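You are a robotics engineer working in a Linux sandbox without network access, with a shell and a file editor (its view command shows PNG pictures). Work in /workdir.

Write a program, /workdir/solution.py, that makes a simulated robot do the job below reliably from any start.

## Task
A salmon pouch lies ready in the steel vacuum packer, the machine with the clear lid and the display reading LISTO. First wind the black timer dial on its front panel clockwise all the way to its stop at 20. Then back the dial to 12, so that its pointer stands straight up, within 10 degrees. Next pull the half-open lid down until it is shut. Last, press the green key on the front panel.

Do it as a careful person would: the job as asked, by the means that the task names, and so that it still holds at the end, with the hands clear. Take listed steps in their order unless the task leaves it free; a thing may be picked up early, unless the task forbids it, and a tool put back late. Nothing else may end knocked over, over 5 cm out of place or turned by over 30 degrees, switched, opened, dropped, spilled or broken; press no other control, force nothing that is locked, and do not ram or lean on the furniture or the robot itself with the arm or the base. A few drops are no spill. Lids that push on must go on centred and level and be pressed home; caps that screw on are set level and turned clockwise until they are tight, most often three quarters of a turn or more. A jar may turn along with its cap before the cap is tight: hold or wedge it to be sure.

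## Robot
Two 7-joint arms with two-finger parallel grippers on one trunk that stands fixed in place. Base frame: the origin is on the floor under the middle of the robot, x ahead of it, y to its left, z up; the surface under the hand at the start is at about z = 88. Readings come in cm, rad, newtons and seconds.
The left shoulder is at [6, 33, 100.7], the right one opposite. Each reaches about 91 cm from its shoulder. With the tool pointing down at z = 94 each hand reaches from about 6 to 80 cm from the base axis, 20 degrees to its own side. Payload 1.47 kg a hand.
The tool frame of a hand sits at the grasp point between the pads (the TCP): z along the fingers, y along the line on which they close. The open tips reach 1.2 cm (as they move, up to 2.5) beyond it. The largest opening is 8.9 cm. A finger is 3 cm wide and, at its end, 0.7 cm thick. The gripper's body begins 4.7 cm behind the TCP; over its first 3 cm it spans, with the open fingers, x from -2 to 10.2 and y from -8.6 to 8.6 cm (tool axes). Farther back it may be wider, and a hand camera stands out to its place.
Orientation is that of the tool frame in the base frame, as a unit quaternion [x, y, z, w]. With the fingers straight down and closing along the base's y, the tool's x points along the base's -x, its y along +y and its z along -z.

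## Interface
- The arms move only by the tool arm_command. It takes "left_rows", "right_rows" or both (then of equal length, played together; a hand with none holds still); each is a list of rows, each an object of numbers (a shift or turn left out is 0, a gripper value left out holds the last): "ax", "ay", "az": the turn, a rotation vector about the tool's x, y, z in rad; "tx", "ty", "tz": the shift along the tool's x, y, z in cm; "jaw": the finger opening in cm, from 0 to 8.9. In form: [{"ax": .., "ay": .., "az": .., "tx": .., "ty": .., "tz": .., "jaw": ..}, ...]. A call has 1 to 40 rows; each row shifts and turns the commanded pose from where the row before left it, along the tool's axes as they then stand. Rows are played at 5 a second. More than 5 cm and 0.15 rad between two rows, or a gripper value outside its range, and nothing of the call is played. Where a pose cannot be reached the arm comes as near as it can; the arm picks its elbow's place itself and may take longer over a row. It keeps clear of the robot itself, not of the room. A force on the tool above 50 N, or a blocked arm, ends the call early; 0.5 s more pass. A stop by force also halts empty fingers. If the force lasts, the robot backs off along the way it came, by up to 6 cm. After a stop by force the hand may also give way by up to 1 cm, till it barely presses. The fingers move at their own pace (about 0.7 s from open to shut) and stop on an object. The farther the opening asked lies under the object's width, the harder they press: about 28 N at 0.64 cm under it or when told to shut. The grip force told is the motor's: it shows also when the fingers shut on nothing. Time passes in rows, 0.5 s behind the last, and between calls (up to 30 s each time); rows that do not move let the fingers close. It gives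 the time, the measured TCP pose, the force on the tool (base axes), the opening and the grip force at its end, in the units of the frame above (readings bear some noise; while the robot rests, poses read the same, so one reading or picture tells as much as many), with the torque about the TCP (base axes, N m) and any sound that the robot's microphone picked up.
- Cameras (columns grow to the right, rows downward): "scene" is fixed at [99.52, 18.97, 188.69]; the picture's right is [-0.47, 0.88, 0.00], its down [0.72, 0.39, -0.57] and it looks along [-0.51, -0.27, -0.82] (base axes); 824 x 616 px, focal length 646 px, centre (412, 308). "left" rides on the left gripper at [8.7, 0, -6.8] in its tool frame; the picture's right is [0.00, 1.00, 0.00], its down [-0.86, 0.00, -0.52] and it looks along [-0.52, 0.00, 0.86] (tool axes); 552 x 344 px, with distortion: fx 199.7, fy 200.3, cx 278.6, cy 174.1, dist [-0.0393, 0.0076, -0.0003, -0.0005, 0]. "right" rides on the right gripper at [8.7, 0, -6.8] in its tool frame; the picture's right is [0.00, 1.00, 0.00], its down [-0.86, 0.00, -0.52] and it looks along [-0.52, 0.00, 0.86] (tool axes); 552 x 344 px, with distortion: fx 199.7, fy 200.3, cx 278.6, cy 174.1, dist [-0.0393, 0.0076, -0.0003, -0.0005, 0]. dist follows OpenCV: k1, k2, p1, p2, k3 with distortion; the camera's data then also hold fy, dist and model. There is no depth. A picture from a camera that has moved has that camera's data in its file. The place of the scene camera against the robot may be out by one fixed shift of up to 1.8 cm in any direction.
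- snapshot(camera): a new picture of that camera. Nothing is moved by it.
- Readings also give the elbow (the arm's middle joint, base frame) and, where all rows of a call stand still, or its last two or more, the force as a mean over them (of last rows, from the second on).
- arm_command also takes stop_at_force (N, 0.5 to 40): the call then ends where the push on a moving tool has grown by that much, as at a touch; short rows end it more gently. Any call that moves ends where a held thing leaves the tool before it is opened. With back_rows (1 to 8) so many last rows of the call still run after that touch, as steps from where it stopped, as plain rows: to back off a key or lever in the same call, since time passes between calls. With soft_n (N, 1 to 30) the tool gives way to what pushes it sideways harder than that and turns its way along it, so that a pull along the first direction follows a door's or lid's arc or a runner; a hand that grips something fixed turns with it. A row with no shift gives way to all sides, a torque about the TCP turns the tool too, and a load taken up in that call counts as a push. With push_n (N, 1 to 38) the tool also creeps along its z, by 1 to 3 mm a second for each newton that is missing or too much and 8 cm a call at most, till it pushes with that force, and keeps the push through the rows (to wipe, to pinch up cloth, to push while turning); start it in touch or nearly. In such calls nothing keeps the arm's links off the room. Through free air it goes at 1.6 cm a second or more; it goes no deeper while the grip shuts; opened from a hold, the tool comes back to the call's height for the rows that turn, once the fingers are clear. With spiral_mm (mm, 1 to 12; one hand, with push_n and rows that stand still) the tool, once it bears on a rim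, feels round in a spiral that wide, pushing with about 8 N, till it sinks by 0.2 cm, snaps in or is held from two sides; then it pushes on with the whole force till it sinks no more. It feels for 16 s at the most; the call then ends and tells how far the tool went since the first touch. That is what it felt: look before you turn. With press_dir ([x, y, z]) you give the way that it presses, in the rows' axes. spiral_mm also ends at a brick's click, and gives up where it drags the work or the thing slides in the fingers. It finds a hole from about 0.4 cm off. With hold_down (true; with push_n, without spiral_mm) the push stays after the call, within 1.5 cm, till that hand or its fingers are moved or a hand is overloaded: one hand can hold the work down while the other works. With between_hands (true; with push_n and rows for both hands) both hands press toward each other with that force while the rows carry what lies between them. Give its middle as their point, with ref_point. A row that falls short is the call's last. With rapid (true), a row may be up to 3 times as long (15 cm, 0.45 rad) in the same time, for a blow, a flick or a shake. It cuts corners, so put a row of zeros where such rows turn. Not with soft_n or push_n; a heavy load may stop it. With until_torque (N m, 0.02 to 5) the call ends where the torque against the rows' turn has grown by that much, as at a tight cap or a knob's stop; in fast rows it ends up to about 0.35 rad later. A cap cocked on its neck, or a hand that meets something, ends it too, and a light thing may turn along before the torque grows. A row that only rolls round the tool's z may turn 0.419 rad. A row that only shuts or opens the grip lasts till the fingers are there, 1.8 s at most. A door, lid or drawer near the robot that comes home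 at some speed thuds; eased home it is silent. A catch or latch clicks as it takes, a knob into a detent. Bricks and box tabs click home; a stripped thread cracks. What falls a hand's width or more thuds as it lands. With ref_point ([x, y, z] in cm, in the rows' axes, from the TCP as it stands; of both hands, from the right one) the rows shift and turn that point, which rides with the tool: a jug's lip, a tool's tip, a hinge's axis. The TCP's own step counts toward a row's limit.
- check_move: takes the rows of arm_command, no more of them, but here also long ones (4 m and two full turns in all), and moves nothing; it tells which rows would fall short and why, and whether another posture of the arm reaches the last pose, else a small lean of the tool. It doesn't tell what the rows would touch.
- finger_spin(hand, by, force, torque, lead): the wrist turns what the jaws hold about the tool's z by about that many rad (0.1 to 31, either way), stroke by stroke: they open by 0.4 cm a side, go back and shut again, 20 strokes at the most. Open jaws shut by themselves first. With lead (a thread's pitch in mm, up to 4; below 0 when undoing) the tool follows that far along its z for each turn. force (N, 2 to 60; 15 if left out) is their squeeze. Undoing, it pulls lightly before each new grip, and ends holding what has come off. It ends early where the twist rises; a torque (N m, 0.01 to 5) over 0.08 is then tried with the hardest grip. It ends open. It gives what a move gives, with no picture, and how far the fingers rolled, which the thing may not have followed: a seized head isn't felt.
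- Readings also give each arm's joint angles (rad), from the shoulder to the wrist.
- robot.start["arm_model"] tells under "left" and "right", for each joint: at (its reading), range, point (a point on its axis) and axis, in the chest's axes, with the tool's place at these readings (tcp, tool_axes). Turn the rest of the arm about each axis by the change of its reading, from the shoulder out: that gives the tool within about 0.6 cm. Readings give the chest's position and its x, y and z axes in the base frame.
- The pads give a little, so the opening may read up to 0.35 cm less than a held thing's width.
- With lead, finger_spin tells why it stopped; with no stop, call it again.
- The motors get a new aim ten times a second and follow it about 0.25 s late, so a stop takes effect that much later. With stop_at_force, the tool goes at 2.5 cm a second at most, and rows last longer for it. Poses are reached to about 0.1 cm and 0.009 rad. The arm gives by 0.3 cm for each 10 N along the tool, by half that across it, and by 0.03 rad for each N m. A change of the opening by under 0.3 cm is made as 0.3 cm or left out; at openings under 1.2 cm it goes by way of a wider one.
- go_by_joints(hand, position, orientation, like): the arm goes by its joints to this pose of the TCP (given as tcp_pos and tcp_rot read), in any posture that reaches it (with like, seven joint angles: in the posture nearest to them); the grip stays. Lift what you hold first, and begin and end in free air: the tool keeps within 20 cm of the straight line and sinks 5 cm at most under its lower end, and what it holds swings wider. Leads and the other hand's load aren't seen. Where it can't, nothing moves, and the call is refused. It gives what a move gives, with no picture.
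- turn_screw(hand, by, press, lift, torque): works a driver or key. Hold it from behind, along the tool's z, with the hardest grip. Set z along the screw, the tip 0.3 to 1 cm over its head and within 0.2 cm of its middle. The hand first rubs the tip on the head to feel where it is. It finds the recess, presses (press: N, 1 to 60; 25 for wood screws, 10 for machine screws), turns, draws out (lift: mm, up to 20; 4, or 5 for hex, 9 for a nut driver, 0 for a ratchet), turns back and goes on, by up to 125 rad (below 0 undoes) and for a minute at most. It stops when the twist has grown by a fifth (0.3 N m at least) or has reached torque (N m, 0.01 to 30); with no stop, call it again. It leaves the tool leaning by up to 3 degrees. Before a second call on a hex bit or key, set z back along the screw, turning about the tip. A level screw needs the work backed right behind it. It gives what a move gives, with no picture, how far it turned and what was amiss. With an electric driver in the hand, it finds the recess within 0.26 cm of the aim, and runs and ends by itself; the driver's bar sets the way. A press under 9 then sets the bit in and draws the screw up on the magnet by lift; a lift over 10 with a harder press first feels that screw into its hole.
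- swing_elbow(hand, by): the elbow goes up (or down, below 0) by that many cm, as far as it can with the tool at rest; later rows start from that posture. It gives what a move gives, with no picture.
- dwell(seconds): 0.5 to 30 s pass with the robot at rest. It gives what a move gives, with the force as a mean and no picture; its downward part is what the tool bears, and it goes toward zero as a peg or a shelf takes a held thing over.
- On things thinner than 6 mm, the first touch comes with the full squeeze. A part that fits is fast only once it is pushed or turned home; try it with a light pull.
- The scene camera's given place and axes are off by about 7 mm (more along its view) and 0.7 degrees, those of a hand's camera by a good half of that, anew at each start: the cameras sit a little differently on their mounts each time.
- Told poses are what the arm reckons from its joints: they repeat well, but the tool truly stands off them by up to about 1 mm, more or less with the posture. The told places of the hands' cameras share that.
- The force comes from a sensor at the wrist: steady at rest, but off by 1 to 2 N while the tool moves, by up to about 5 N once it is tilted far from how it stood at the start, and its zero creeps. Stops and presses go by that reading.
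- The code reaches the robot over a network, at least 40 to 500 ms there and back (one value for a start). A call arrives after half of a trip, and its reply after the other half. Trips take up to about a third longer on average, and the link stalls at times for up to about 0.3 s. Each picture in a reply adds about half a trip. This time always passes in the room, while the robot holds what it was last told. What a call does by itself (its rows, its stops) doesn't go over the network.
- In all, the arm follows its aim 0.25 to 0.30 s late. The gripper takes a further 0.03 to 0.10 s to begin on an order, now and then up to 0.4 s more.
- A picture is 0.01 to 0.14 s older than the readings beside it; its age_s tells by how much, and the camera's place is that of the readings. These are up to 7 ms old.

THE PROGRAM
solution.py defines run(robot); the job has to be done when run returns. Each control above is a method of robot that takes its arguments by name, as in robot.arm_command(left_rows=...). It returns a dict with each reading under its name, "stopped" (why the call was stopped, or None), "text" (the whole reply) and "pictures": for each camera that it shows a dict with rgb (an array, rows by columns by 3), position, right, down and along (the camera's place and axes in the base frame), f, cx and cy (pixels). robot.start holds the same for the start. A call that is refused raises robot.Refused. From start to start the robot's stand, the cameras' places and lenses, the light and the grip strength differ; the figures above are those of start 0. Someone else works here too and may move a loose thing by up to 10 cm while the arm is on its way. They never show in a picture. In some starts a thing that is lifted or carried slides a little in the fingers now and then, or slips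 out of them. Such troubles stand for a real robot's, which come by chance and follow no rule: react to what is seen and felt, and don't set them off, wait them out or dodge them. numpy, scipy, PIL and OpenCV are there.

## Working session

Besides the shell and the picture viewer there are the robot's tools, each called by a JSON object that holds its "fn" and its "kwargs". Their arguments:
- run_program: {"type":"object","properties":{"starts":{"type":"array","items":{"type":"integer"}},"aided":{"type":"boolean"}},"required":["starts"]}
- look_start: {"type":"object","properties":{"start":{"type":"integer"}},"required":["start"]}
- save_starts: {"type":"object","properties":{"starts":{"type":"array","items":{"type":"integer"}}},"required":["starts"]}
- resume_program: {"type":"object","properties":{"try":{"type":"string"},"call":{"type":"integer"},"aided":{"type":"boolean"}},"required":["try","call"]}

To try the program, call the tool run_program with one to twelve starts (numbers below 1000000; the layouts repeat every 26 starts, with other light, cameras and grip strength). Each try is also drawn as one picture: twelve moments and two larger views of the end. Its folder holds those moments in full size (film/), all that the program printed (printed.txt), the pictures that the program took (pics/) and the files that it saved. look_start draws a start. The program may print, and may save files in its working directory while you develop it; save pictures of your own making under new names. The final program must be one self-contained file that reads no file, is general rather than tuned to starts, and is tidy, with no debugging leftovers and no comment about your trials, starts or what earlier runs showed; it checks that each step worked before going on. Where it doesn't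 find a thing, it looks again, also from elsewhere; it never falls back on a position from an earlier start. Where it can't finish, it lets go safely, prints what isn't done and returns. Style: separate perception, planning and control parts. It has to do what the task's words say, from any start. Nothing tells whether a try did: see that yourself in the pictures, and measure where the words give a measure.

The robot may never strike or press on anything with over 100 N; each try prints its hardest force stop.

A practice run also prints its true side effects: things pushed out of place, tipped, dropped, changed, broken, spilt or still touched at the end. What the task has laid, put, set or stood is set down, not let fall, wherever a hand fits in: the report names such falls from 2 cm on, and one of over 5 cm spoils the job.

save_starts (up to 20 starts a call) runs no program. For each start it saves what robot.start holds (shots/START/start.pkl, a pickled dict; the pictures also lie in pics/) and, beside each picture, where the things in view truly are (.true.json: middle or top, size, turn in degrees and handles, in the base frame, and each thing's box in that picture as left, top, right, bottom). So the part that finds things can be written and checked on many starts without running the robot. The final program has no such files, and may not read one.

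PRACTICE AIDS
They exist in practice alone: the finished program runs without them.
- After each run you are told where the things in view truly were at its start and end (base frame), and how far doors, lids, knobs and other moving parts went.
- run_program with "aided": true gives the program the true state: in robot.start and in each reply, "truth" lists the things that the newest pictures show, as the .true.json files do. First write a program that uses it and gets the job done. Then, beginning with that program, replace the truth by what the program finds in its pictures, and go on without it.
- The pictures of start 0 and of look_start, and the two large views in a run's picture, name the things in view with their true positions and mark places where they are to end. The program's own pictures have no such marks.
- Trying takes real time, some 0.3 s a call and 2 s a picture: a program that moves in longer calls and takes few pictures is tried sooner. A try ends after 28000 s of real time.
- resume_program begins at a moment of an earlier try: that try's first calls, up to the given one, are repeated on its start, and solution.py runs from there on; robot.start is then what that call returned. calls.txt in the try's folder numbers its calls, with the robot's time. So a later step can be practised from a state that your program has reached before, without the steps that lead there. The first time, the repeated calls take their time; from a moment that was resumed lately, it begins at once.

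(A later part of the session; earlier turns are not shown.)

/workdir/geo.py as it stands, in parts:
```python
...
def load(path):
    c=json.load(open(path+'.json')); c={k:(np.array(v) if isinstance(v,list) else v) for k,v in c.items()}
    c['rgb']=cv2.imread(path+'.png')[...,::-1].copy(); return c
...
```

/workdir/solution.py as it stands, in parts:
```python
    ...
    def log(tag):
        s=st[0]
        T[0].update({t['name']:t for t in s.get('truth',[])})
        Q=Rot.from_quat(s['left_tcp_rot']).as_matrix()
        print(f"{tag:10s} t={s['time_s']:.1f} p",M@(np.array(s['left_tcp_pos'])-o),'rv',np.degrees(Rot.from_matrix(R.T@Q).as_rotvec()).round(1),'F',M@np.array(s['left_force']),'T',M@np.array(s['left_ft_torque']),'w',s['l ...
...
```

View /workdir/pics/m0.png

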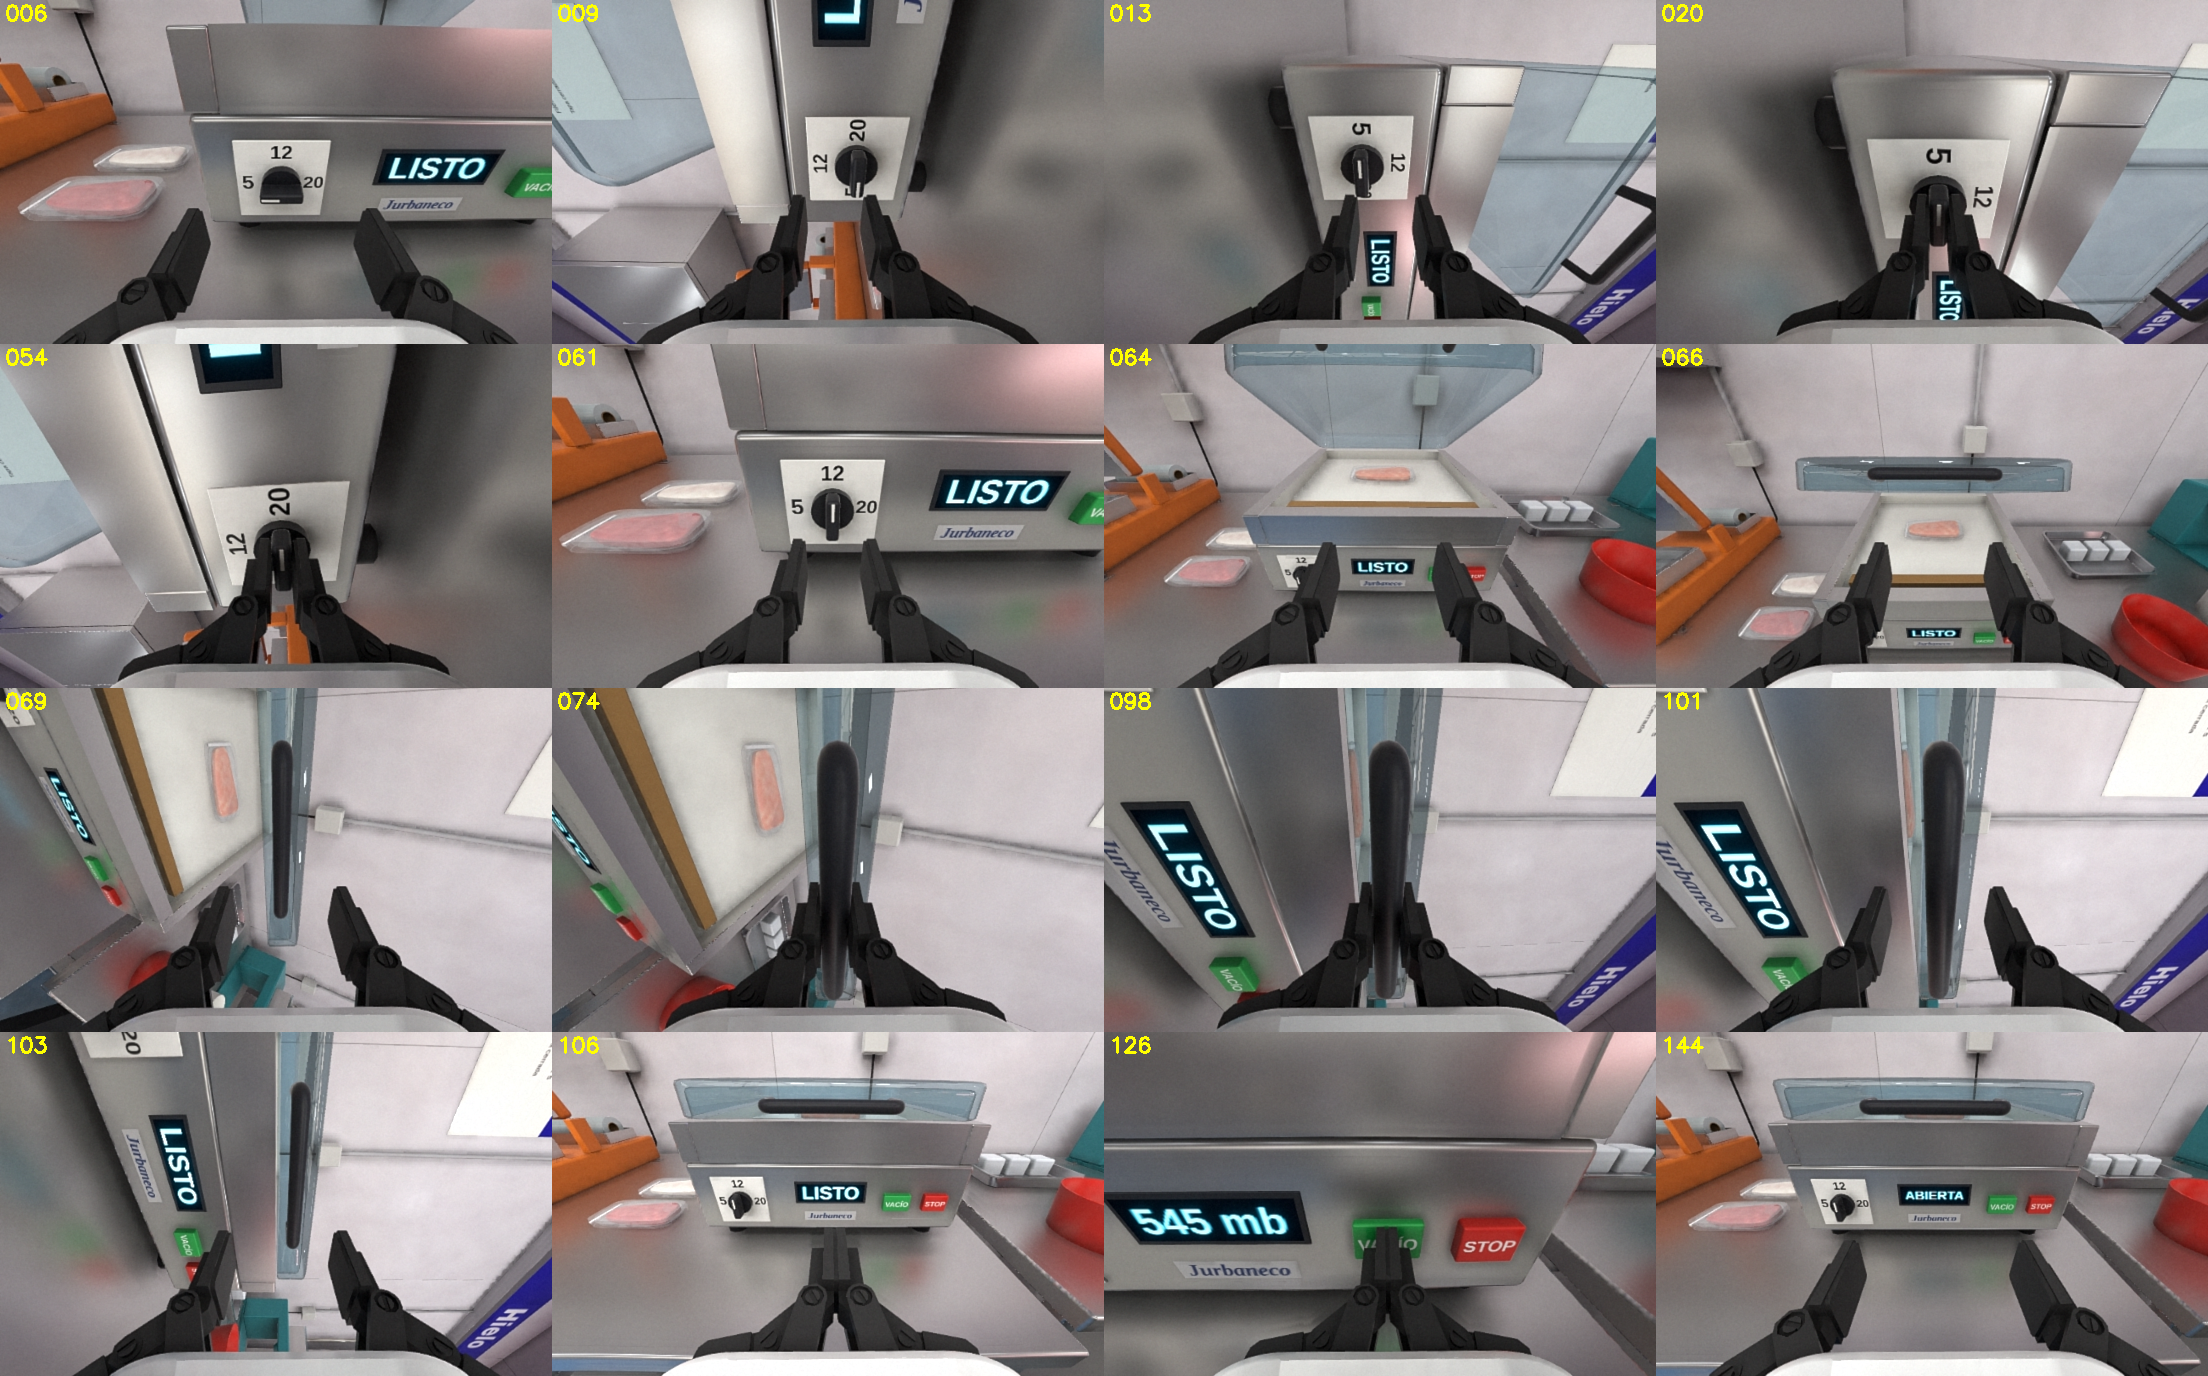

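```bash
cd /workdir/runs/004_start0/pics; python3 - <<'E'
import cv2,numpy as np
ks=('120','122','124','126','128','131','133','135','137','139','142','144')
ims=[cv2.putText(cv2.imread(f'{k}_left.png')[120:260,0:420].copy(),k,(5,20),0,.7,(0,255,255),2) for k in ks]
cv2.imwrite('/workdir/pics/m0.png',np.vstack([np.hstack(ims[i:i+4]) for i in (0,4,8)]))
E
tail -32 ../calls.txt | tr '\n' ';'
```

```text
92 111.0 s arm_command;93 111.3 s snapshot;94 112.5 s arm_command;95 112.8 s snapshot;96 114.0 s arm_command;97 114.3 s snapshot;98 115.5 s arm_command;99 115.8 s snapshot;100 117.1 s arm_command;101 117.3 s snapshot;102 118.4 s arm_command;103 118.7 s snapshot;104 119.8 s arm_command;105 120.0 s snapshot;106 121.1 s arm_command;107 121.4 s snapshot;108 122.5 s arm_command;109 122.7 s snapshot;110 123.9 s arm_command;111 124.1 s snapshot;112 125.2 s arm_command;113 125.5 s snapshot;114 126.6 s arm_command;115 126.8 s snapshot;116 128.0 s arm_command;117 128.2 s snapshot;118 129.3 s arm_command;119 129.5 s snapshot;120 132.9 s arm_command;121 133.1 s snapshot;122 139.0 s dwell;123 139.2 s snapshot;
```

View /workdir/pics/m0.png

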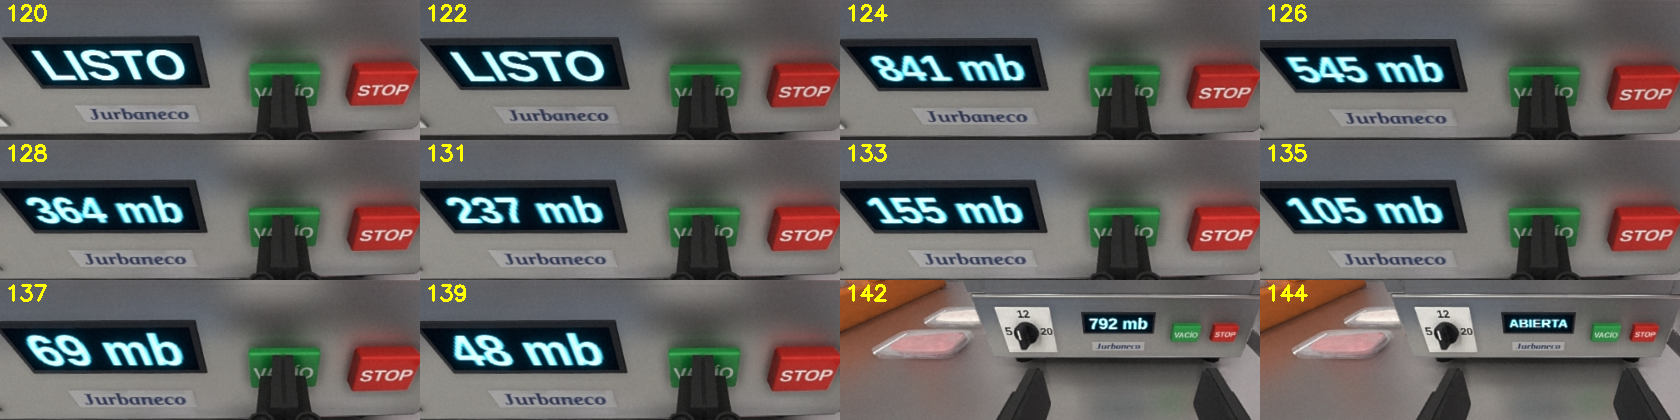

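```bash
cd /workdir; mkdir -p src; cat > src/a_head.py <<'E'
"""Work a vacuum packer: wind the timer to its stop, back it to 12, shut the lid, press the green key.

Parts: the packer's shape, perception, planning, control, and the job that ties them together.
Lengths are in cm, forces in N, torques in N m and angles in degrees.
"""
from dataclasses import dataclass

import cv2
import numpy as np
from scipy.ndimage import gaussian_filter, map_coordinates
from scipy.optimize import least_squares
from scipy.spatial.transform import Rotation


class Trouble(Exception):
    """A step could not be done."""


# ---------------------------------------------------------------------------------------------
# The packer's shape
#
# Its frame has the origin where the dial's axis meets the front panel: x to the right as one
# faces the panel, y into the machine, z up. The dial's angle grows clockwise from "5".
# ---------------------------------------------------------------------------------------------

@dataclass(frozen=True)
class Patch:
    """A rectangle on the panel that is brighter (+1) or darker (-1) than the steel round it."""
    centre: tuple
    half: tuple
    sign: int


DIAL_PLATE = Patch((0.0, 0.3, 0.0), (4.25, 4.25), +1)
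DISPLAY = Patch((14.5, 0.1, 1.7), (5.7, 1.9), -1)
GREEN_KEY = np.array([26.0, -1.0, 0.0])
COLOUR_MARKS = {"green": (26.0, -0.6, 0.2), "red": (32.5, -0.6, 0.2), "glow": (14.5, 0.1, 1.7)}
KEY_TRAVEL = 0.5

DIAL_FOOT_Y = -1.2
DIAL_FRONT_Y = -3.1
DIAL_BAR_WIDTH = 1.2
POINTER_SPAN = (0.2, 1.3)
DIAL_STOP = 180.0
DIAL_GOAL = 90.0

HINGE = np.array([15.0, 47.5, 14.7])
HANDLE_REACH = 51.5
HANDLE_RADIUS = 0.9
HANDLE_HALF_LENGTH = 6.5
LID_WIDEST = 60.0


def handle_middle(lid_angle, reach=HANDLE_REACH):
    angle = np.radians(lid_angle)
    return HINGE + reach * np.stack([0 * angle, -np.cos(angle), np.sin(angle)], axis=-1)


@dataclass(frozen=True)
class Packer:
    """Where the packer stands: its origin in the base frame and the heading of its y axis."""
    origin: np.ndarray
    heading: float

    @property
    def axes(self):
        c, s = np.cos(np.radians(self.heading)), np.sin(np.radians(self.heading))
        return np.array([[s, c, 0.0], [-c, s, 0.0], [0.0, 0.0, 1.0]])

    def to_base(self, points):
        return self.origin + np.asarray(points, float) @ self.axes.T

    def from_base(self, points):
        return (np.asarray(points, float) - self.origin) @ self.axes


E
cat > src/b_perc.py <<'E'
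# ---------------------------------------------------------------------------------------------
# Perception
# ---------------------------------------------------------------------------------------------

FINGERTIP_SLOPE = 0.09      # in a hand camera, the fingers show only below this slope of the ray
MOUNT_SPREAD = np.array([0.4, 0.4, 0.4, 0.007, 0.007, 0.007])     # its shift (cm) and turn (rad)


class View:
    """One picture with its camera."""

    def __init__(self, picture, on_hand):
        self.rgb = np.ascontiguousarray(picture["rgb"], dtype=np.uint8)
        self.grey = self.rgb.astype(np.float32).mean(axis=2)
        self.on_hand = on_hand
        self.told_position = np.array(picture["position"], float)
        told_axes = np.array([picture["right"], picture["down"], picture["along"]], float).T
        self.told_axes = Rotation.from_matrix(told_axes).as_matrix()
        self.focal = np.array([picture["f"], picture.get("fy", picture["f"])], float)
        self.centre = np.array([picture["cx"], picture["cy"]], float)
        self.dist = np.array(picture.get("dist", np.zeros(5)), float)
        self.set_mount(np.zeros(6))

    def set_mount(self, mount):
        """Correct the told camera pose by a shift and a turn in the camera's own axes."""
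        self.position = self.told_position + self.told_axes @ mount[:3]
        self.axes = self.told_axes @ Rotation.from_rotvec(mount[3:]).as_matrix()

    def slopes(self, points):
        local = (points - self.position) @ self.axes
        return local[..., :2] / np.maximum(local[..., 2:], 1e-3)

    def pixels(self, points):
        x, y = np.moveaxis(np.clip(self.slopes(points), -2.0, 2.0), -1, 0)
        k1, k2, p1, p2, k3 = self.dist
        r2 = x * x + y * y
        radial = 1 + r2 * (k1 + r2 * (k2 + r2 * k3))
        u = x * radial + 2 * p1 * x * y + p2 * (r2 + 2 * x * x)
        v = y * radial + 2 * p2 * x * y + p1 * (r2 + 2 * y * y)
        return np.stack([u, v], axis=-1) * self.focal + self.centre

    def pixel_slopes(self, pixels):
        distorted = (np.asarray(pixels, float) - self.centre) / self.focal
        return cv2.undistortPoints(distorted.reshape(-1, 1, 2), np.eye(3), self.dist).reshape(-1, 2)

    def rays(self, slopes):
        rays = np.column_stack([slopes, np.ones(len(slopes))]) @ self.axes.T
        return rays / np.linalg.norm(rays, axis=1, keepdims=True)

    def shows(self, points):
        """Which points lie in the picture and clear of the fingers."""
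        limit = np.array(self.grey.shape[::-1]) - 3
        pixels = self.pixels(points)
        inside = np.all((pixels > 2) & (pixels < limit), axis=-1)
        return inside & (self.slopes(points)[..., 1] < FINGERTIP_SLOPE) if self.on_hand else inside

    def brightness(self, points):
        u, v = np.moveaxis(self.pixels(points), -1, 0)
        return map_coordinates(self.grey, [v, u], order=1, mode="nearest")


def blob_middles(mask, merge):
    """Middles of the small blobs of a mask; parts up to `merge` pixels apart count as one."""
    grown = cv2.dilate(mask.astype(np.uint8), np.ones((merge, merge), np.uint8))
    count, labels = cv2.connectedComponents(grown)
    rows, columns = np.nonzero(mask)
    owner = labels[rows, columns]
    area = np.bincount(owner, minlength=count)
    sums = np.column_stack([np.bincount(owner, columns, count), np.bincount(owner, rows, count)])
    keep = [i for i in np.argsort(-area) if 12 <= area[i] <= 5000][:12]
    return sums[keep] / area[keep, None]


def colour_rays(view):
    """Rays to whatever looks like the green key, the red key or the display's glowing letters."""
    hue, saturation, value = cv2.split(cv2.cvtColor(view.rgb, cv2.COLOR_RGB2HSV))
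    dark_nearby = cv2.erode(value, np.ones((9, 9), np.uint8)) < 0.5 * value
    masks = {
        "green": ((hue >= 50) & (hue <= 80) & (saturation > 90) & (value > 45), 3),
        "red": (((hue <= 6) | (hue >= 172)) & (saturation > 140) & (value > 60), 3),
        "glow": ((hue >= 82) & (hue <= 100) & (saturation > 45) & (value > 150) & dark_nearby, 9),
    }
    middles = {name: blob_middles(*mask) for name, mask in masks.items()}
    return {name: view.rays(view.pixel_slopes(found)) for name, found in middles.items() if len(found)}


def ray_misses(points, start, rays):
    """Vectors from each ray to each point, shaped (..., rays, 3)."""
    offsets = (points - start)[..., None, :]
    return offsets - np.maximum((offsets * rays).sum(axis=-1, keepdims=True), 0) * rays


def guess_packer(sightings):
    """Try each green blob at all distances and headings; keep what the other marks bear out best."""
    best_score, best = 0.0, None
    turned = [Packer(np.zeros(3), heading) for heading in np.arange(-180.0, 180.0, 5.0)]
    arms = {name: np.array([packer.to_base(mark) for packer in turned])
            for name, mark in COLOUR_MARKS.items()}
    inward = np.array([packer.axes[:, 1] for packer in turned])
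    for view, rays in sightings:
        for ray in rays.get("green", []):
            keys = view.position + np.arange(15.0, 200.0)[:, None] * ray
            origins = keys[:, None] - arms["green"]
            score = np.zeros(origins.shape[:2])
            for other, other_rays in sightings:
                for name, found in other_rays.items():
                    misses = ray_misses(origins + arms[name], other.position, found)
                    spread = 1.5 if other.on_hand else 2.5
                    score += np.exp(-0.5 * (misses ** 2).sum(axis=-1).min(axis=-1) / spread ** 2)
            score *= (origins * inward).sum(axis=-1) > 0        # the panel faces the robot
            far, turn = np.unravel_index(score.argmax(), score.shape)
            if score[far, turn] > best_score:
                best_score, best = score[far, turn], Packer(origins[far, turn], turned[turn].heading)
    return best


def find_packer(views):
    """The packer's rough place from its keys and display in several pictures, or None."""
    sightings = [(view, colour_rays(view)) for view in views]
    packer = guess_packer(sightings)
    if packer is None:
        return None
    matches = []
    for index, (view, rays) in enumerate(sightings):
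        for name, found in rays.items():
            misses = ray_misses(packer.to_base(COLOUR_MARKS[name]), view.position, found)
            distances = np.linalg.norm(misses, axis=-1)
            if distances.min() < 4.0:
                matches.append((index, name, found[[distances.argmin()]]))
    names = [name for _, name, _ in matches]
    if len(matches) < 5 or names.count("green") < 2 or set(names) != set(COLOUR_MARKS):
        return None
    spreads = np.array([[0.6 if view.on_hand else 1.5] for view in views])

    def errors(unknowns):
        trial, shifts = Packer(unknowns[:3], unknowns[3]), unknowns[4:].reshape(-1, 3)
        misses = [ray_misses(trial.to_base(COLOUR_MARKS[name]), views[index].position + shifts[index], ray)
                  / (1.0 if name == "glow" else 0.4) for index, name, ray in matches]
        return np.concatenate([np.ravel(misses), np.ravel(shifts / spreads)])

    start = np.concatenate([packer.origin, [packer.heading], np.zeros(3 * len(views))])
    fit = least_squares(errors, start, loss="soft_l1")
    return Packer(fit.x[:3], fit.x[3]) if fit.cost < 2.0 * len(matches) else None


E
cat > t_coarse.py <<'E'
import pickle,json,glob,time,sys,numpy as np
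exec(open('src/a_head.py').read()+open('src/b_perc.py').read())
np.set_printoptions(precision=1,suppress=True,linewidth=200)
for s in sorted(int(p.split('/')[1]) for p in glob.glob('shots/*')):
    d=pickle.load(open(f'shots/{s}/start.pkl','rb'))
    th={t['name']:t for c in ('scene','left','right') for t in json.load(open(f'shots/{s}/pics/000_{c}.true.json'))['things']}
    o=np.array(th['vacuum time dial']['pivot']);T=Packer(o,-45)
    vs=[View(p,k!='scene') for k,p in d['pictures'].items()]
    t=time.time();P=find_packer(vs);t=time.time()-t
    info=[]
    for v in vs:
        r=colour_rays(v)
        info.append(' '.join(f"{k[:2]}{len(r[k])}:{np.linalg.norm(ray_misses(T.to_base(COLOUR_MARKS[k]),v.position,r[k]),axis=-1).min():.1f}" for k in r))
    print(s,None if P is None else (T.from_base(P.to_base([15,0,0]))-[15,0,0],round(P.heading+45,1)),f'{t:.1f}s',info)
E
python3 t_coarse.py
```

```text
0 (array([-0.1,  0.2,  0.3]), np.float64(0.0)) 0.1s ['gr1:1.1 re1:1.1', 'gr1:1.3 re1:1.2 gl1:0.8', 'gr1:0.7 re2:0.6 gl1:1.5']
1 (array([-0.5, -0.2, -1. ]), np.float64(1.9)) 0.1s ['gr2:1.6 re1:1.7 gl4:1.2', 're1:0.3', 'gr1:1.1 re2:1.2 gl1:1.3']
2 (array([ 0.5,  0. , -0.4]), np.float64(1.0)) 0.1s ['gr2:1.6 re1:1.9 gl2:1.7', 'gr1:0.8 re1:0.7', 'gr1:0.4 re2:0.4 gl1:1.3']
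3 (array([ 0.5, -1. ,  0.3]), np.float64(1.0)) 0.1s ['gr3:1.9 re2:2.1 gl1:2.4', 'gr1:0.4 re1:0.4 gl1:0.9', 'gr1:0.9 re3:0.9 gl1:1.9']
4 (array([ 0.1,  0.1, -0.3]), np.float64(0.5)) 0.1s ['gr3:1.4 re4:1.2', 're1:0.3', 'gr1:0.3 re2:0.3 gl1:1.7']
5 (array([-0.1, -0.2, -0.2]), np.float64(1.0)) 0.1s ['gr1:0.3 re1:0.3 gl1:0.9', 'gr1:0.6 re2:0.6', 'gr1:0.6 re2:0.7 gl1:1.4']
6 (array([ 0.4,  1.1, -0.2]), np.float64(0.6)) 0.0s ['gr1:0.6 re1:0.7 gl1:1.2', 'gr1:1.4 re1:1.4', 'gr1:0.7 re2:0.6 gl1:0.8']
7 (array([ 0.6, -0.2,  0.7]), np.float64(0.9)) 0.0s ['gr1:1.6 re1:1.7 gl1:1.9', 're1:0.3', 'gr1:0.8 re3:0.7 gl1:1.9']
8 (array([ 0.2,  1.1, -0.8]), np.float64(0.5)) 0.1s ['gr3:1.1 re1:1.3 gl1:1.8', 'gr1:1.6 re1:1.3', 'gr1:0.4 re2:0.4 gl1:1.2']
9 (array([ 0.1, -0.3,  0.1]), np.float64(1.5)) 0.1s ['gr1:0.9 re1:1.0 gl1:0.3', 'gr1:0.2 re1:0.1 gl1:1.1', 'gr1:0.4 re3:0.5 gl1:1.0']
10 (array([0.1, 0.7, 0.2]), np.float64(0.1)) 0.0s ['gr1:0.9 re3:0.9 gl1:41.5', 're1:0.6', 'gr1:0.7 re3:0.7 gl1:0.8']
11 (array([ 0.2,  0.2, -0. ]), np.float64(1.0)) 0.0s ['gr1:1.2 re1:1.3 gl1:1.1', 'gr1:0.3 re1:0.3', 'gr1:0.2 re2:0.1 gl1:1.2']
12 (array([ 0.3, -0.1,  0.3]), np.float64(0.7)) 0.1s ['gr3:1.2 re2:1.3 gl2:1.7', 'gr1:0.4 re1:0.4 gl1:2.1', 'gr1:0.4 re4:0.4 gl1:1.1']
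13 (array([ 0.2,  0.3, -0.5]), np.float64(1.3)) 0.0s ['gr1:0.5 re1:0.5 gl1:1.0', 're1:0.8', 'gr1:0.1 re2:0.2 gl1:1.3']
14 (array([ 0.7,  0.3, -0.1]), np.float64(0.5)) 0.1s ['gr2:1.5 re2:1.9 gl1:1.7', 'gr1:1.0 re2:0.7', 'gr1:0.5 re2:0.4 gl1:1.3']
15 (array([ 0.4,  0.1, -0.2]), np.float64(1.4)) 0.0s ['gr1:1.4 re1:1.5 gl1:1.3', 're2:0.8', 'gr1:0.6 re2:0.6 gl1:1.4']
16 (array([ 0.6, -0.4,  0.6]), np.float64(1.1)) 0.0s ['gr1:1.1 re1:1.1 gl1:0.8', 'gr1:0.4 re1:0.2', 'gr1:0.9 re3:0.9 gl1:1.7']
17 (array([ 0.1,  0.3, -0.1]), np.float64(0.8)) 0.1s ['gr2:1.4 re3:1.4 gl2:1.4', 're2:0.6', 'gr1:0.3 re3:0.3 gl1:1.8']
18 (array([-0.4,  0.3, -0.4]), np.float64(1.2)) 0.1s ['gr2:2.3 re1:2.2 gl1:1.6', 'gr1:0.6 re1:0.4', 'gr1:0.5 re3:0.6 gl1:1.0']
19 (array([ 0.1, -0.3, -0.3]), np.float64(1.5)) 0.0s ['gr1:2.6 re1:2.7 gl1:1.9', 're1:0.2', 'gr1:0.4 re2:0.4 gl1:1.5']
20 (array([0.3, 0.2, 0.3]), np.float64(0.7)) 0.0s ['gr1:2.9 re1:2.9 gl1:2.8', 'gr1:0.2 re1:0.3', 'gr1:0.5 re3:0.5 gl1:0.7']
21 (array([-0.4, -0.2, -0. ]), np.float64(0.9)) 0.1s ['gr3:2.8 re1:2.9 gl1:3.2', 'gr1:0.3 re1:0.1', 'gr1:0.7 re3:0.8 gl1:0.2']
22 (array([1.1, 0.3, 0.2]), np.float64(1.3)) 0.1s ['gr2:0.7 re2:0.7 gl1:0.2', 'gr1:1.1 re2:0.9', 'gr1:1.5 re3:1.5 gl1:2.1']
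23 (array([ 0.8, -0.5,  0.1]), np.float64(0.9)) 0.0s ['gr1:1.7 re1:1.8 gl1:1.9', 'gr1:0.3 re1:0.4', 'gr1:0.9 re2:0.8 gl1:2.3']
24 (array([ 0.4, -0.1, -0.3]), np.float64(0.5)) 0.0s ['gr1:0.6 re1:0.5 gl1:0.4', 'gr1:0.2 re1:0.2', 'gr1:0.8 re2:0.9 gl1:1.8']
25 (array([ 0.3,  0.3, -0.6]), np.float64(0.5)) 0.0s ['gr1:1.9 re1:1.9 gl1:1.3', 'gr1:0.8 re1:0.4', 'gr1:0.4 re3:0.4 gl1:1.2']
```

```bash
cd /workdir; cat > src/c_fine.py <<'E'
GRID = 0.05                 # cell size of the straightened panel pictures


def panel_grid(centre, half_x, half_z):
    """A grid of points parallel to the panel, indexed [x, z]."""
    x, z = np.meshgrid(*(GRID * np.arange(-round(half / GRID), round(half / GRID) + 1)
                         for half in (half_x, half_z)), indexing="ij")
    return np.asarray(centre) + np.stack([x, 0 * x, z], axis=-1)


def peak_place(profile):
    """The fractional index of a profile's maximum, or None if that lies at an end."""
    i = int(profile.argmax())
    if i in (0, len(profile) - 1):
        return None
    before, top, after = profile[i - 1:i + 2]
    return i + 0.5 * (before - after) / min(before - 2 * top + after, -1e-9)


def patch_outline(view, packer, patch, search=2.0):
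    """Points on a patch's edges: rows of (ray slopes x, y; axis across the edge; its place; depth)."""
    grid = panel_grid(patch.centre, patch.half[0] + search + 0.5, patch.half[1] + search + 0.5)
    image = view.brightness(packer.to_base(grid))
    seen = view.shows(packer.to_base(grid))
    level = gaussian_filter(image, 6) + 10
    middle = np.array(image.shape) // 2
    half = np.round(np.array(patch.half) / GRID).astype(int)
    shifts = np.arange(-round(search / GRID), round(search / GRID) + 1)

    edges, score = [], 0.0
    for axis in (0, 1):
        slope = gaussian_filter(image, 2, order=(1 - axis, axis)) * seen
        for side in (-1, 1):
            rise = -side * patch.sign * slope
            edges.append((axis, side, rise))
            length = 2 * half[1 - axis] - 7
            strength = cv2.blur(rise / level, (length, 1) if axis == 0 else (1, length))
            at = middle + side * half * np.eye(2, dtype=int)[axis]
            score = score + np.sqrt(np.maximum(strength[np.ix_(at[0] + shifts, at[1] + shifts)], 0))
    middle = middle + shifts[list(np.unravel_index(score.argmax(), score.shape))]

    outline = []
    for axis, side, rise in edges:
        rise, edge_grid, edge_seen = (np.moveaxis(a, axis, 0) for a in (rise, grid, seen))
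        first = middle[axis] + side * half[axis] - 7
        for share in np.linspace(-0.75, 0.75, 6):
            along = middle[1 - axis] + round(share * half[1 - axis])
            window = np.s_[first:first + 15, along - 6:along + 7]
            profile = rise[window].mean(axis=1)
            peak = peak_place(profile)
            if peak is None or profile.max() < 1.5 or not edge_seen[window].all():
                continue
            point = edge_grid[first, along] + GRID * peak * np.eye(3)[2 * axis]
            place = patch.centre[2 * axis] + side * patch.half[axis]
            outline.append([*view.slopes(packer.to_base(point)), 2 * axis, place, patch.centre[1]])
    return np.array(outline).reshape(-1, 5)


def outline_misses(view, packer, outline):
    """How far each outline point lies off its edge, as an angle seen from the camera."""
    rays = view.rays(outline[:, :2]) @ packer.axes
    eye = packer.from_base(view.position)
    distance = (outline[:, 4] - eye[1]) / rays[:, 1]
    points = eye + distance[:, None] * rays
    return (points[np.arange(len(points)), outline[:, 2].astype(int)] - outline[:, 3]) / distance


class PanelTracker:
    """Fits the packer's place and the hand camera's mounting error to pictures of the panel."""

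    def __init__(self, packer):
        self.packer = packer
        self.mount = np.zeros(6)
        self.records = []

    def add(self, view):
        """Take in a picture; False, with nothing changed, if the panel doesn't show as expected."""
        view.set_mount(self.mount)
        outline = np.vstack([patch_outline(view, self.packer, patch) for patch in (DIAL_PLATE, DISPLAY)])
        if len(outline) < 16:
            return False
        records = self.records + [(view, outline)]
        packer, mount = self.fit(records)
        view.set_mount(mount)
        agrees = np.mean(np.abs(outline_misses(view, packer, outline)) < 0.008) > 0.7
        agrees = agrees and np.all(np.abs(mount) < 5 * MOUNT_SPREAD)
        if agrees:
            self.records, self.packer, self.mount = records, packer, mount
        return bool(agrees)

    def fit(self, records):
        edge_spread = 0.0015
        arm_spread = np.array([0.05, 0.05, 0.05, 0.001, 0.001, 0.001])

        def errors(unknowns):
            packer = Packer(unknowns[:3], unknowns[3])
            mount, wobbles = unknowns[4:10], unknowns[10:].reshape(-1, 6)
            parts = [mount, wobbles.ravel()]
            for (view, outline), wobble in zip(records, wobbles):
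                view.set_mount(mount * MOUNT_SPREAD + wobble * arm_spread)
                misses = outline_misses(view, packer, outline) / edge_spread
                parts.append(misses / (1 + (misses / 2) ** 2) ** 0.25)
            return np.concatenate(parts)

        start = np.concatenate([self.packer.origin, [self.packer.heading], self.mount / MOUNT_SPREAD,
                                np.zeros(6 * len(records))])
        found = least_squares(errors, start, method="lm").x
        return Packer(found[:3], found[3]), found[4:10] * MOUNT_SPREAD


def read_dial(view, packer):
    """The dial's angle from the white pointer on its bar, or None."""
    span = np.linspace(*POINTER_SPAN, 8)[:, None]
    across = np.arange(-0.6, 0.61, 0.03)
    flank = 10

    def ridges(angle):
        c, s = np.cos(np.radians(angle)), np.sin(np.radians(angle))
        x, z = -c * span + s * across, s * span + c * across
        strip = view.brightness(packer.to_base(np.stack([x, 0 * x + DIAL_FRONT_Y, z], axis=-1)))
        return strip[:, flank:-flank] - np.maximum(strip[:, :-2 * flank], strip[:, 2 * flank:])

    if not view.shows(packer.to_base([0.0, DIAL_FRONT_Y, 0.0])):
        return None
    angles = np.arange(-30.0, 211.0, 2.0)
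    scores = [np.sqrt(np.maximum(ridges(angle), 0)).mean(axis=0).max() ** 2 for angle in angles]
    if max(scores) < 25:
        return None
    angle = angles[np.argmax(scores)]
    for _ in range(2):
        weights = np.maximum(ridges(angle), 1e-6) ** 2
        sideways = weights @ across[flank:-flank] / weights.sum(axis=1)
        angle += np.degrees(np.arctan(np.polyfit(span[:, 0], sideways, 1)[0]))
    return float(angle)


def read_lid(view, packer):
    """The lid's angle from where its black handle shows on the arc about the hinge, or None."""
    angles = np.arange(-3.0, LID_WIDEST + 3, 0.05)
    along = np.linspace(-HANDLE_HALF_LENGTH, HANDLE_HALF_LENGTH, 15)[:, None] * [1.0, 0.0, 0.0]
    middles = handle_middle(angles)
    sideways = np.cross(middles - packer.from_base(view.position), [1.0, 0.0, 0.0])
    sideways *= HANDLE_RADIUS / np.linalg.norm(sideways, axis=1, keepdims=True)
    steps = np.array([-1.5, -1.15, -0.85, -0.5, 0.0, 0.5, 0.85, 1.15, 1.5])[:, None, None]
    points = packer.to_base(middles[:, None, None] + steps * sideways[:, None, None] + along)
    seen = view.shows(points).all(axis=1)
    light = np.log(view.brightness(points) + 10)
    inside = light[:, 2:7].mean(axis=1)
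    contrast = np.minimum(light[:, :2].mean(axis=1), light[:, 7:].mean(axis=1)) - inside
    score = (contrast * seen).sum(axis=1) / np.maximum(seen.sum(axis=1), 10)
    if score.max() < 0.4:
        return None
    near = np.abs(angles - angles[score.argmax()]) < 1.0
    return float(np.average(angles[near], weights=np.maximum(score[near] - 0.6 * score.max(), 0)))


def display_face(view, packer):
    """The display's lettering, straightened and scaled to zero mean and unit length."""
    grid = panel_grid(DISPLAY.centre, DISPLAY.half[0] - 0.5, DISPLAY.half[1] - 0.4)
    face = gaussian_filter(view.brightness(packer.to_base(grid)), 2).ravel()
    return (face - face.mean()) / (np.linalg.norm(face - face.mean()) + 1e-9)


E
cat > t_fine.py <<'E'
import pickle,json,glob,time,sys,numpy as np
exec(''.join(open(f'src/{f}.py').read() for f in ('a_head','b_perc','c_fine')))
np.set_printoptions(precision=2,suppress=True,linewidth=200)
def load(path):
    c=json.load(open(path+'.json'));c['rgb']=cv2.imread(path+'.png')[...,::-1].copy();return View(c,'scene' not in path)
if __name__=='__main__':
    T=Packer(np.array([79.6,-1.8,96.5]),-45)
    P='runs/004_start0/pics/'
    pk=find_packer([load(P+'000_'+c) for c in ('scene','left','right')])
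    tr=PanelTracker(pk)
    for k in ('004','006','009','013','061','064','066','069','103','106','108','142','144'):
        v=load(P+k+'_left');t=time.time();ok=tr.add(v);t=time.time()-t
        v.set_mount(tr.mount)
        print(k,ok,len(tr.records[-1][1]),f'{t:.2f}s',T.from_base(tr.packer.origin),round(tr.packer.heading+45,2),tr.mount[:3],np.degrees(tr.mount[3:]),'rms px',200*np.std(outline_misses(tr.records[-1][0],tr.packer,tr.records[-1][1])).round(4),'dial',read_dial(v,tr.packer),'lid',read_lid(v,tr.packer))
E
python3 t_fine.py
```

```text
004 True 48 0.05s [ 0.43 -0.75  0.09] -0.16 [-0. -0. -0.] [-0.85  0.28 -0.46] rms px 0.42 dial 2.7652856072173817 lid None
006 False 48 0.05s [ 0.43 -0.75  0.09] -0.16 [-0. -0. -0.] [-0.85  0.28 -0.46] rms px 1.68 dial None lid None
009 True 21 0.07s [-0.39 -0.86 -0.34] -0.15 [-0.3   0.47  0.28] [-0.73 -0.61 -0.45] rms px 2.2399999999999998 dial 54.52997028400812 lid None
013 False 21 0.03s [-0.39 -0.86 -0.34] -0.15 [-0.3   0.47  0.28] [-0.73 -0.61 -0.45] rms px 2.2399999999999998 dial 0.06374173440355338 lid None
061 False 21 0.08s [-0.39 -0.86 -0.34] -0.15 [-0.3   0.47  0.28] [-0.73 -0.61 -0.45] rms px 3.2199999999999998 dial 90.205498511001 lid None
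064 False 21 0.03s [-0.39 -0.86 -0.34] -0.15 [-0.3   0.47  0.28] [-0.73 -0.61 -0.45] rms px 3.2199999999999998 dial None lid None
066 False 21 0.03s [-0.39 -0.86 -0.34] -0.15 [-0.3   0.47  0.28] [-0.73 -0.61 -0.45] rms px 3.2199999999999998 dial None lid 25.236023637729716
069 True 26 0.10s [-0.07  0.1  -0.12] -0.07 [-0.44 -0.27  0.92] [-0.55 -0.35 -0.21] rms px 0.45999999999999996 dial None lid 24.78452782867699
103 True 32 0.09s [ 0.16  0.34 -0.13] 0.44 [-0.56 -0.55  0.98] [-0.62  0.2  -0.47] rms px 0.64 dial None lid -0.4361916240275065
106 True 48 0.13s [ 0.17  0.47 -0.07] 0.41 [-0.58 -0.67  1.08] [-0.84  0.34 -0.5 ] rms px 1.26 dial 80.44312623015222 lid 0.0041743663349573775
108 False 48 0.85s [ 0.17  0.47 -0.07] 0.41 [-0.58 -0.67  1.08] [-0.84  0.34 -0.5 ] rms px 0.48 dial None lid None
142 True 42 0.17s [ 0.17  0.47 -0.04] 0.46 [-0.58 -0.66  1.09] [-0.82  0.39 -0.53] rms px 1.0 dial 78.34012439854935 lid -0.03584911253699306
144 True 42 0.23s [ 0.17  0.46 -0.02] 0.49 [-0.57 -0.64  1.08] [-0.81  0.41 -0.55] rms px 0.86 dial 79.36997474941795 lid -0.07159773556866138
```

```bash
cd /workdir; cat > t_ov.py <<'E'
from t_fine import *
def overlay(v,pk,z=3):
    im=cv2.resize(v.rgb[...,::-1],None,fx=z,fy=z,interpolation=cv2.INTER_CUBIC)
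    for patch in (DIAL_PLATE,DISPLAY):
        ol=patch_outline(v,pk,patch)
        if not len(ol):continue
        px=v.pixels(v.position+30*v.rays(ol[:,:2]))
        for p in px: cv2.circle(im,tuple(np.round((p+.5)*z-.5).astype(int)),3,(0,0,255),-1)
        m=outline_misses(v,pk,ol)*200
        print(patch.sign,[(int(a),round(b,1),round(float(np.median(m[(ol[:,2]==a)&(ol[:,3]==b)])),1)) for a,b in sorted(set(map(tuple,ol[:,2:4].tolist())))])
    return im
if __name__=='__main__':
    T=Packer(np.array([79.6,-1.8,96.5]),-45)
    P='runs/004_start0/pics/'
    ims=[overlay(load(P+k+'_left'),T,2)[60:560,200:1104] for k in ('004','006','009','013')]
    cv2.imwrite('pics/m0.png',np.vstack([np.hstack(ims[:2]),np.hstack(ims[2:])]))
E
python3 t_ov.py
```

```text
1 [(0, -4.2, -0.1), (0, 4.2, 0.1), (2, -4.2, 2.4), (2, 4.2, 2.5)]
-1 [(0, 8.8, 2.3), (0, 20.2, 3.1), (2, -0.2, 1.2), (2, 3.6, 1.9)]
1 [(0, -4.2, 1.2), (0, 4.2, 0.7), (2, 4.2, 2.8)]
-1 [(0, 8.8, 0.8), (0, 20.2, 0.1), (2, -0.2, 1.0), (2, 3.6, 1.1)]
1 [(0, 4.2, 1.5), (2, -4.2, 0.0), (2, 4.2, -0.6)]
-1 [(0, 8.8, 4.6), (2, -0.2, -4.6), (2, 3.6, -3.7)]
1 [(0, -4.2, -2.3), (2, -4.2, 1.5), (2, 4.2, 1.4)]
```

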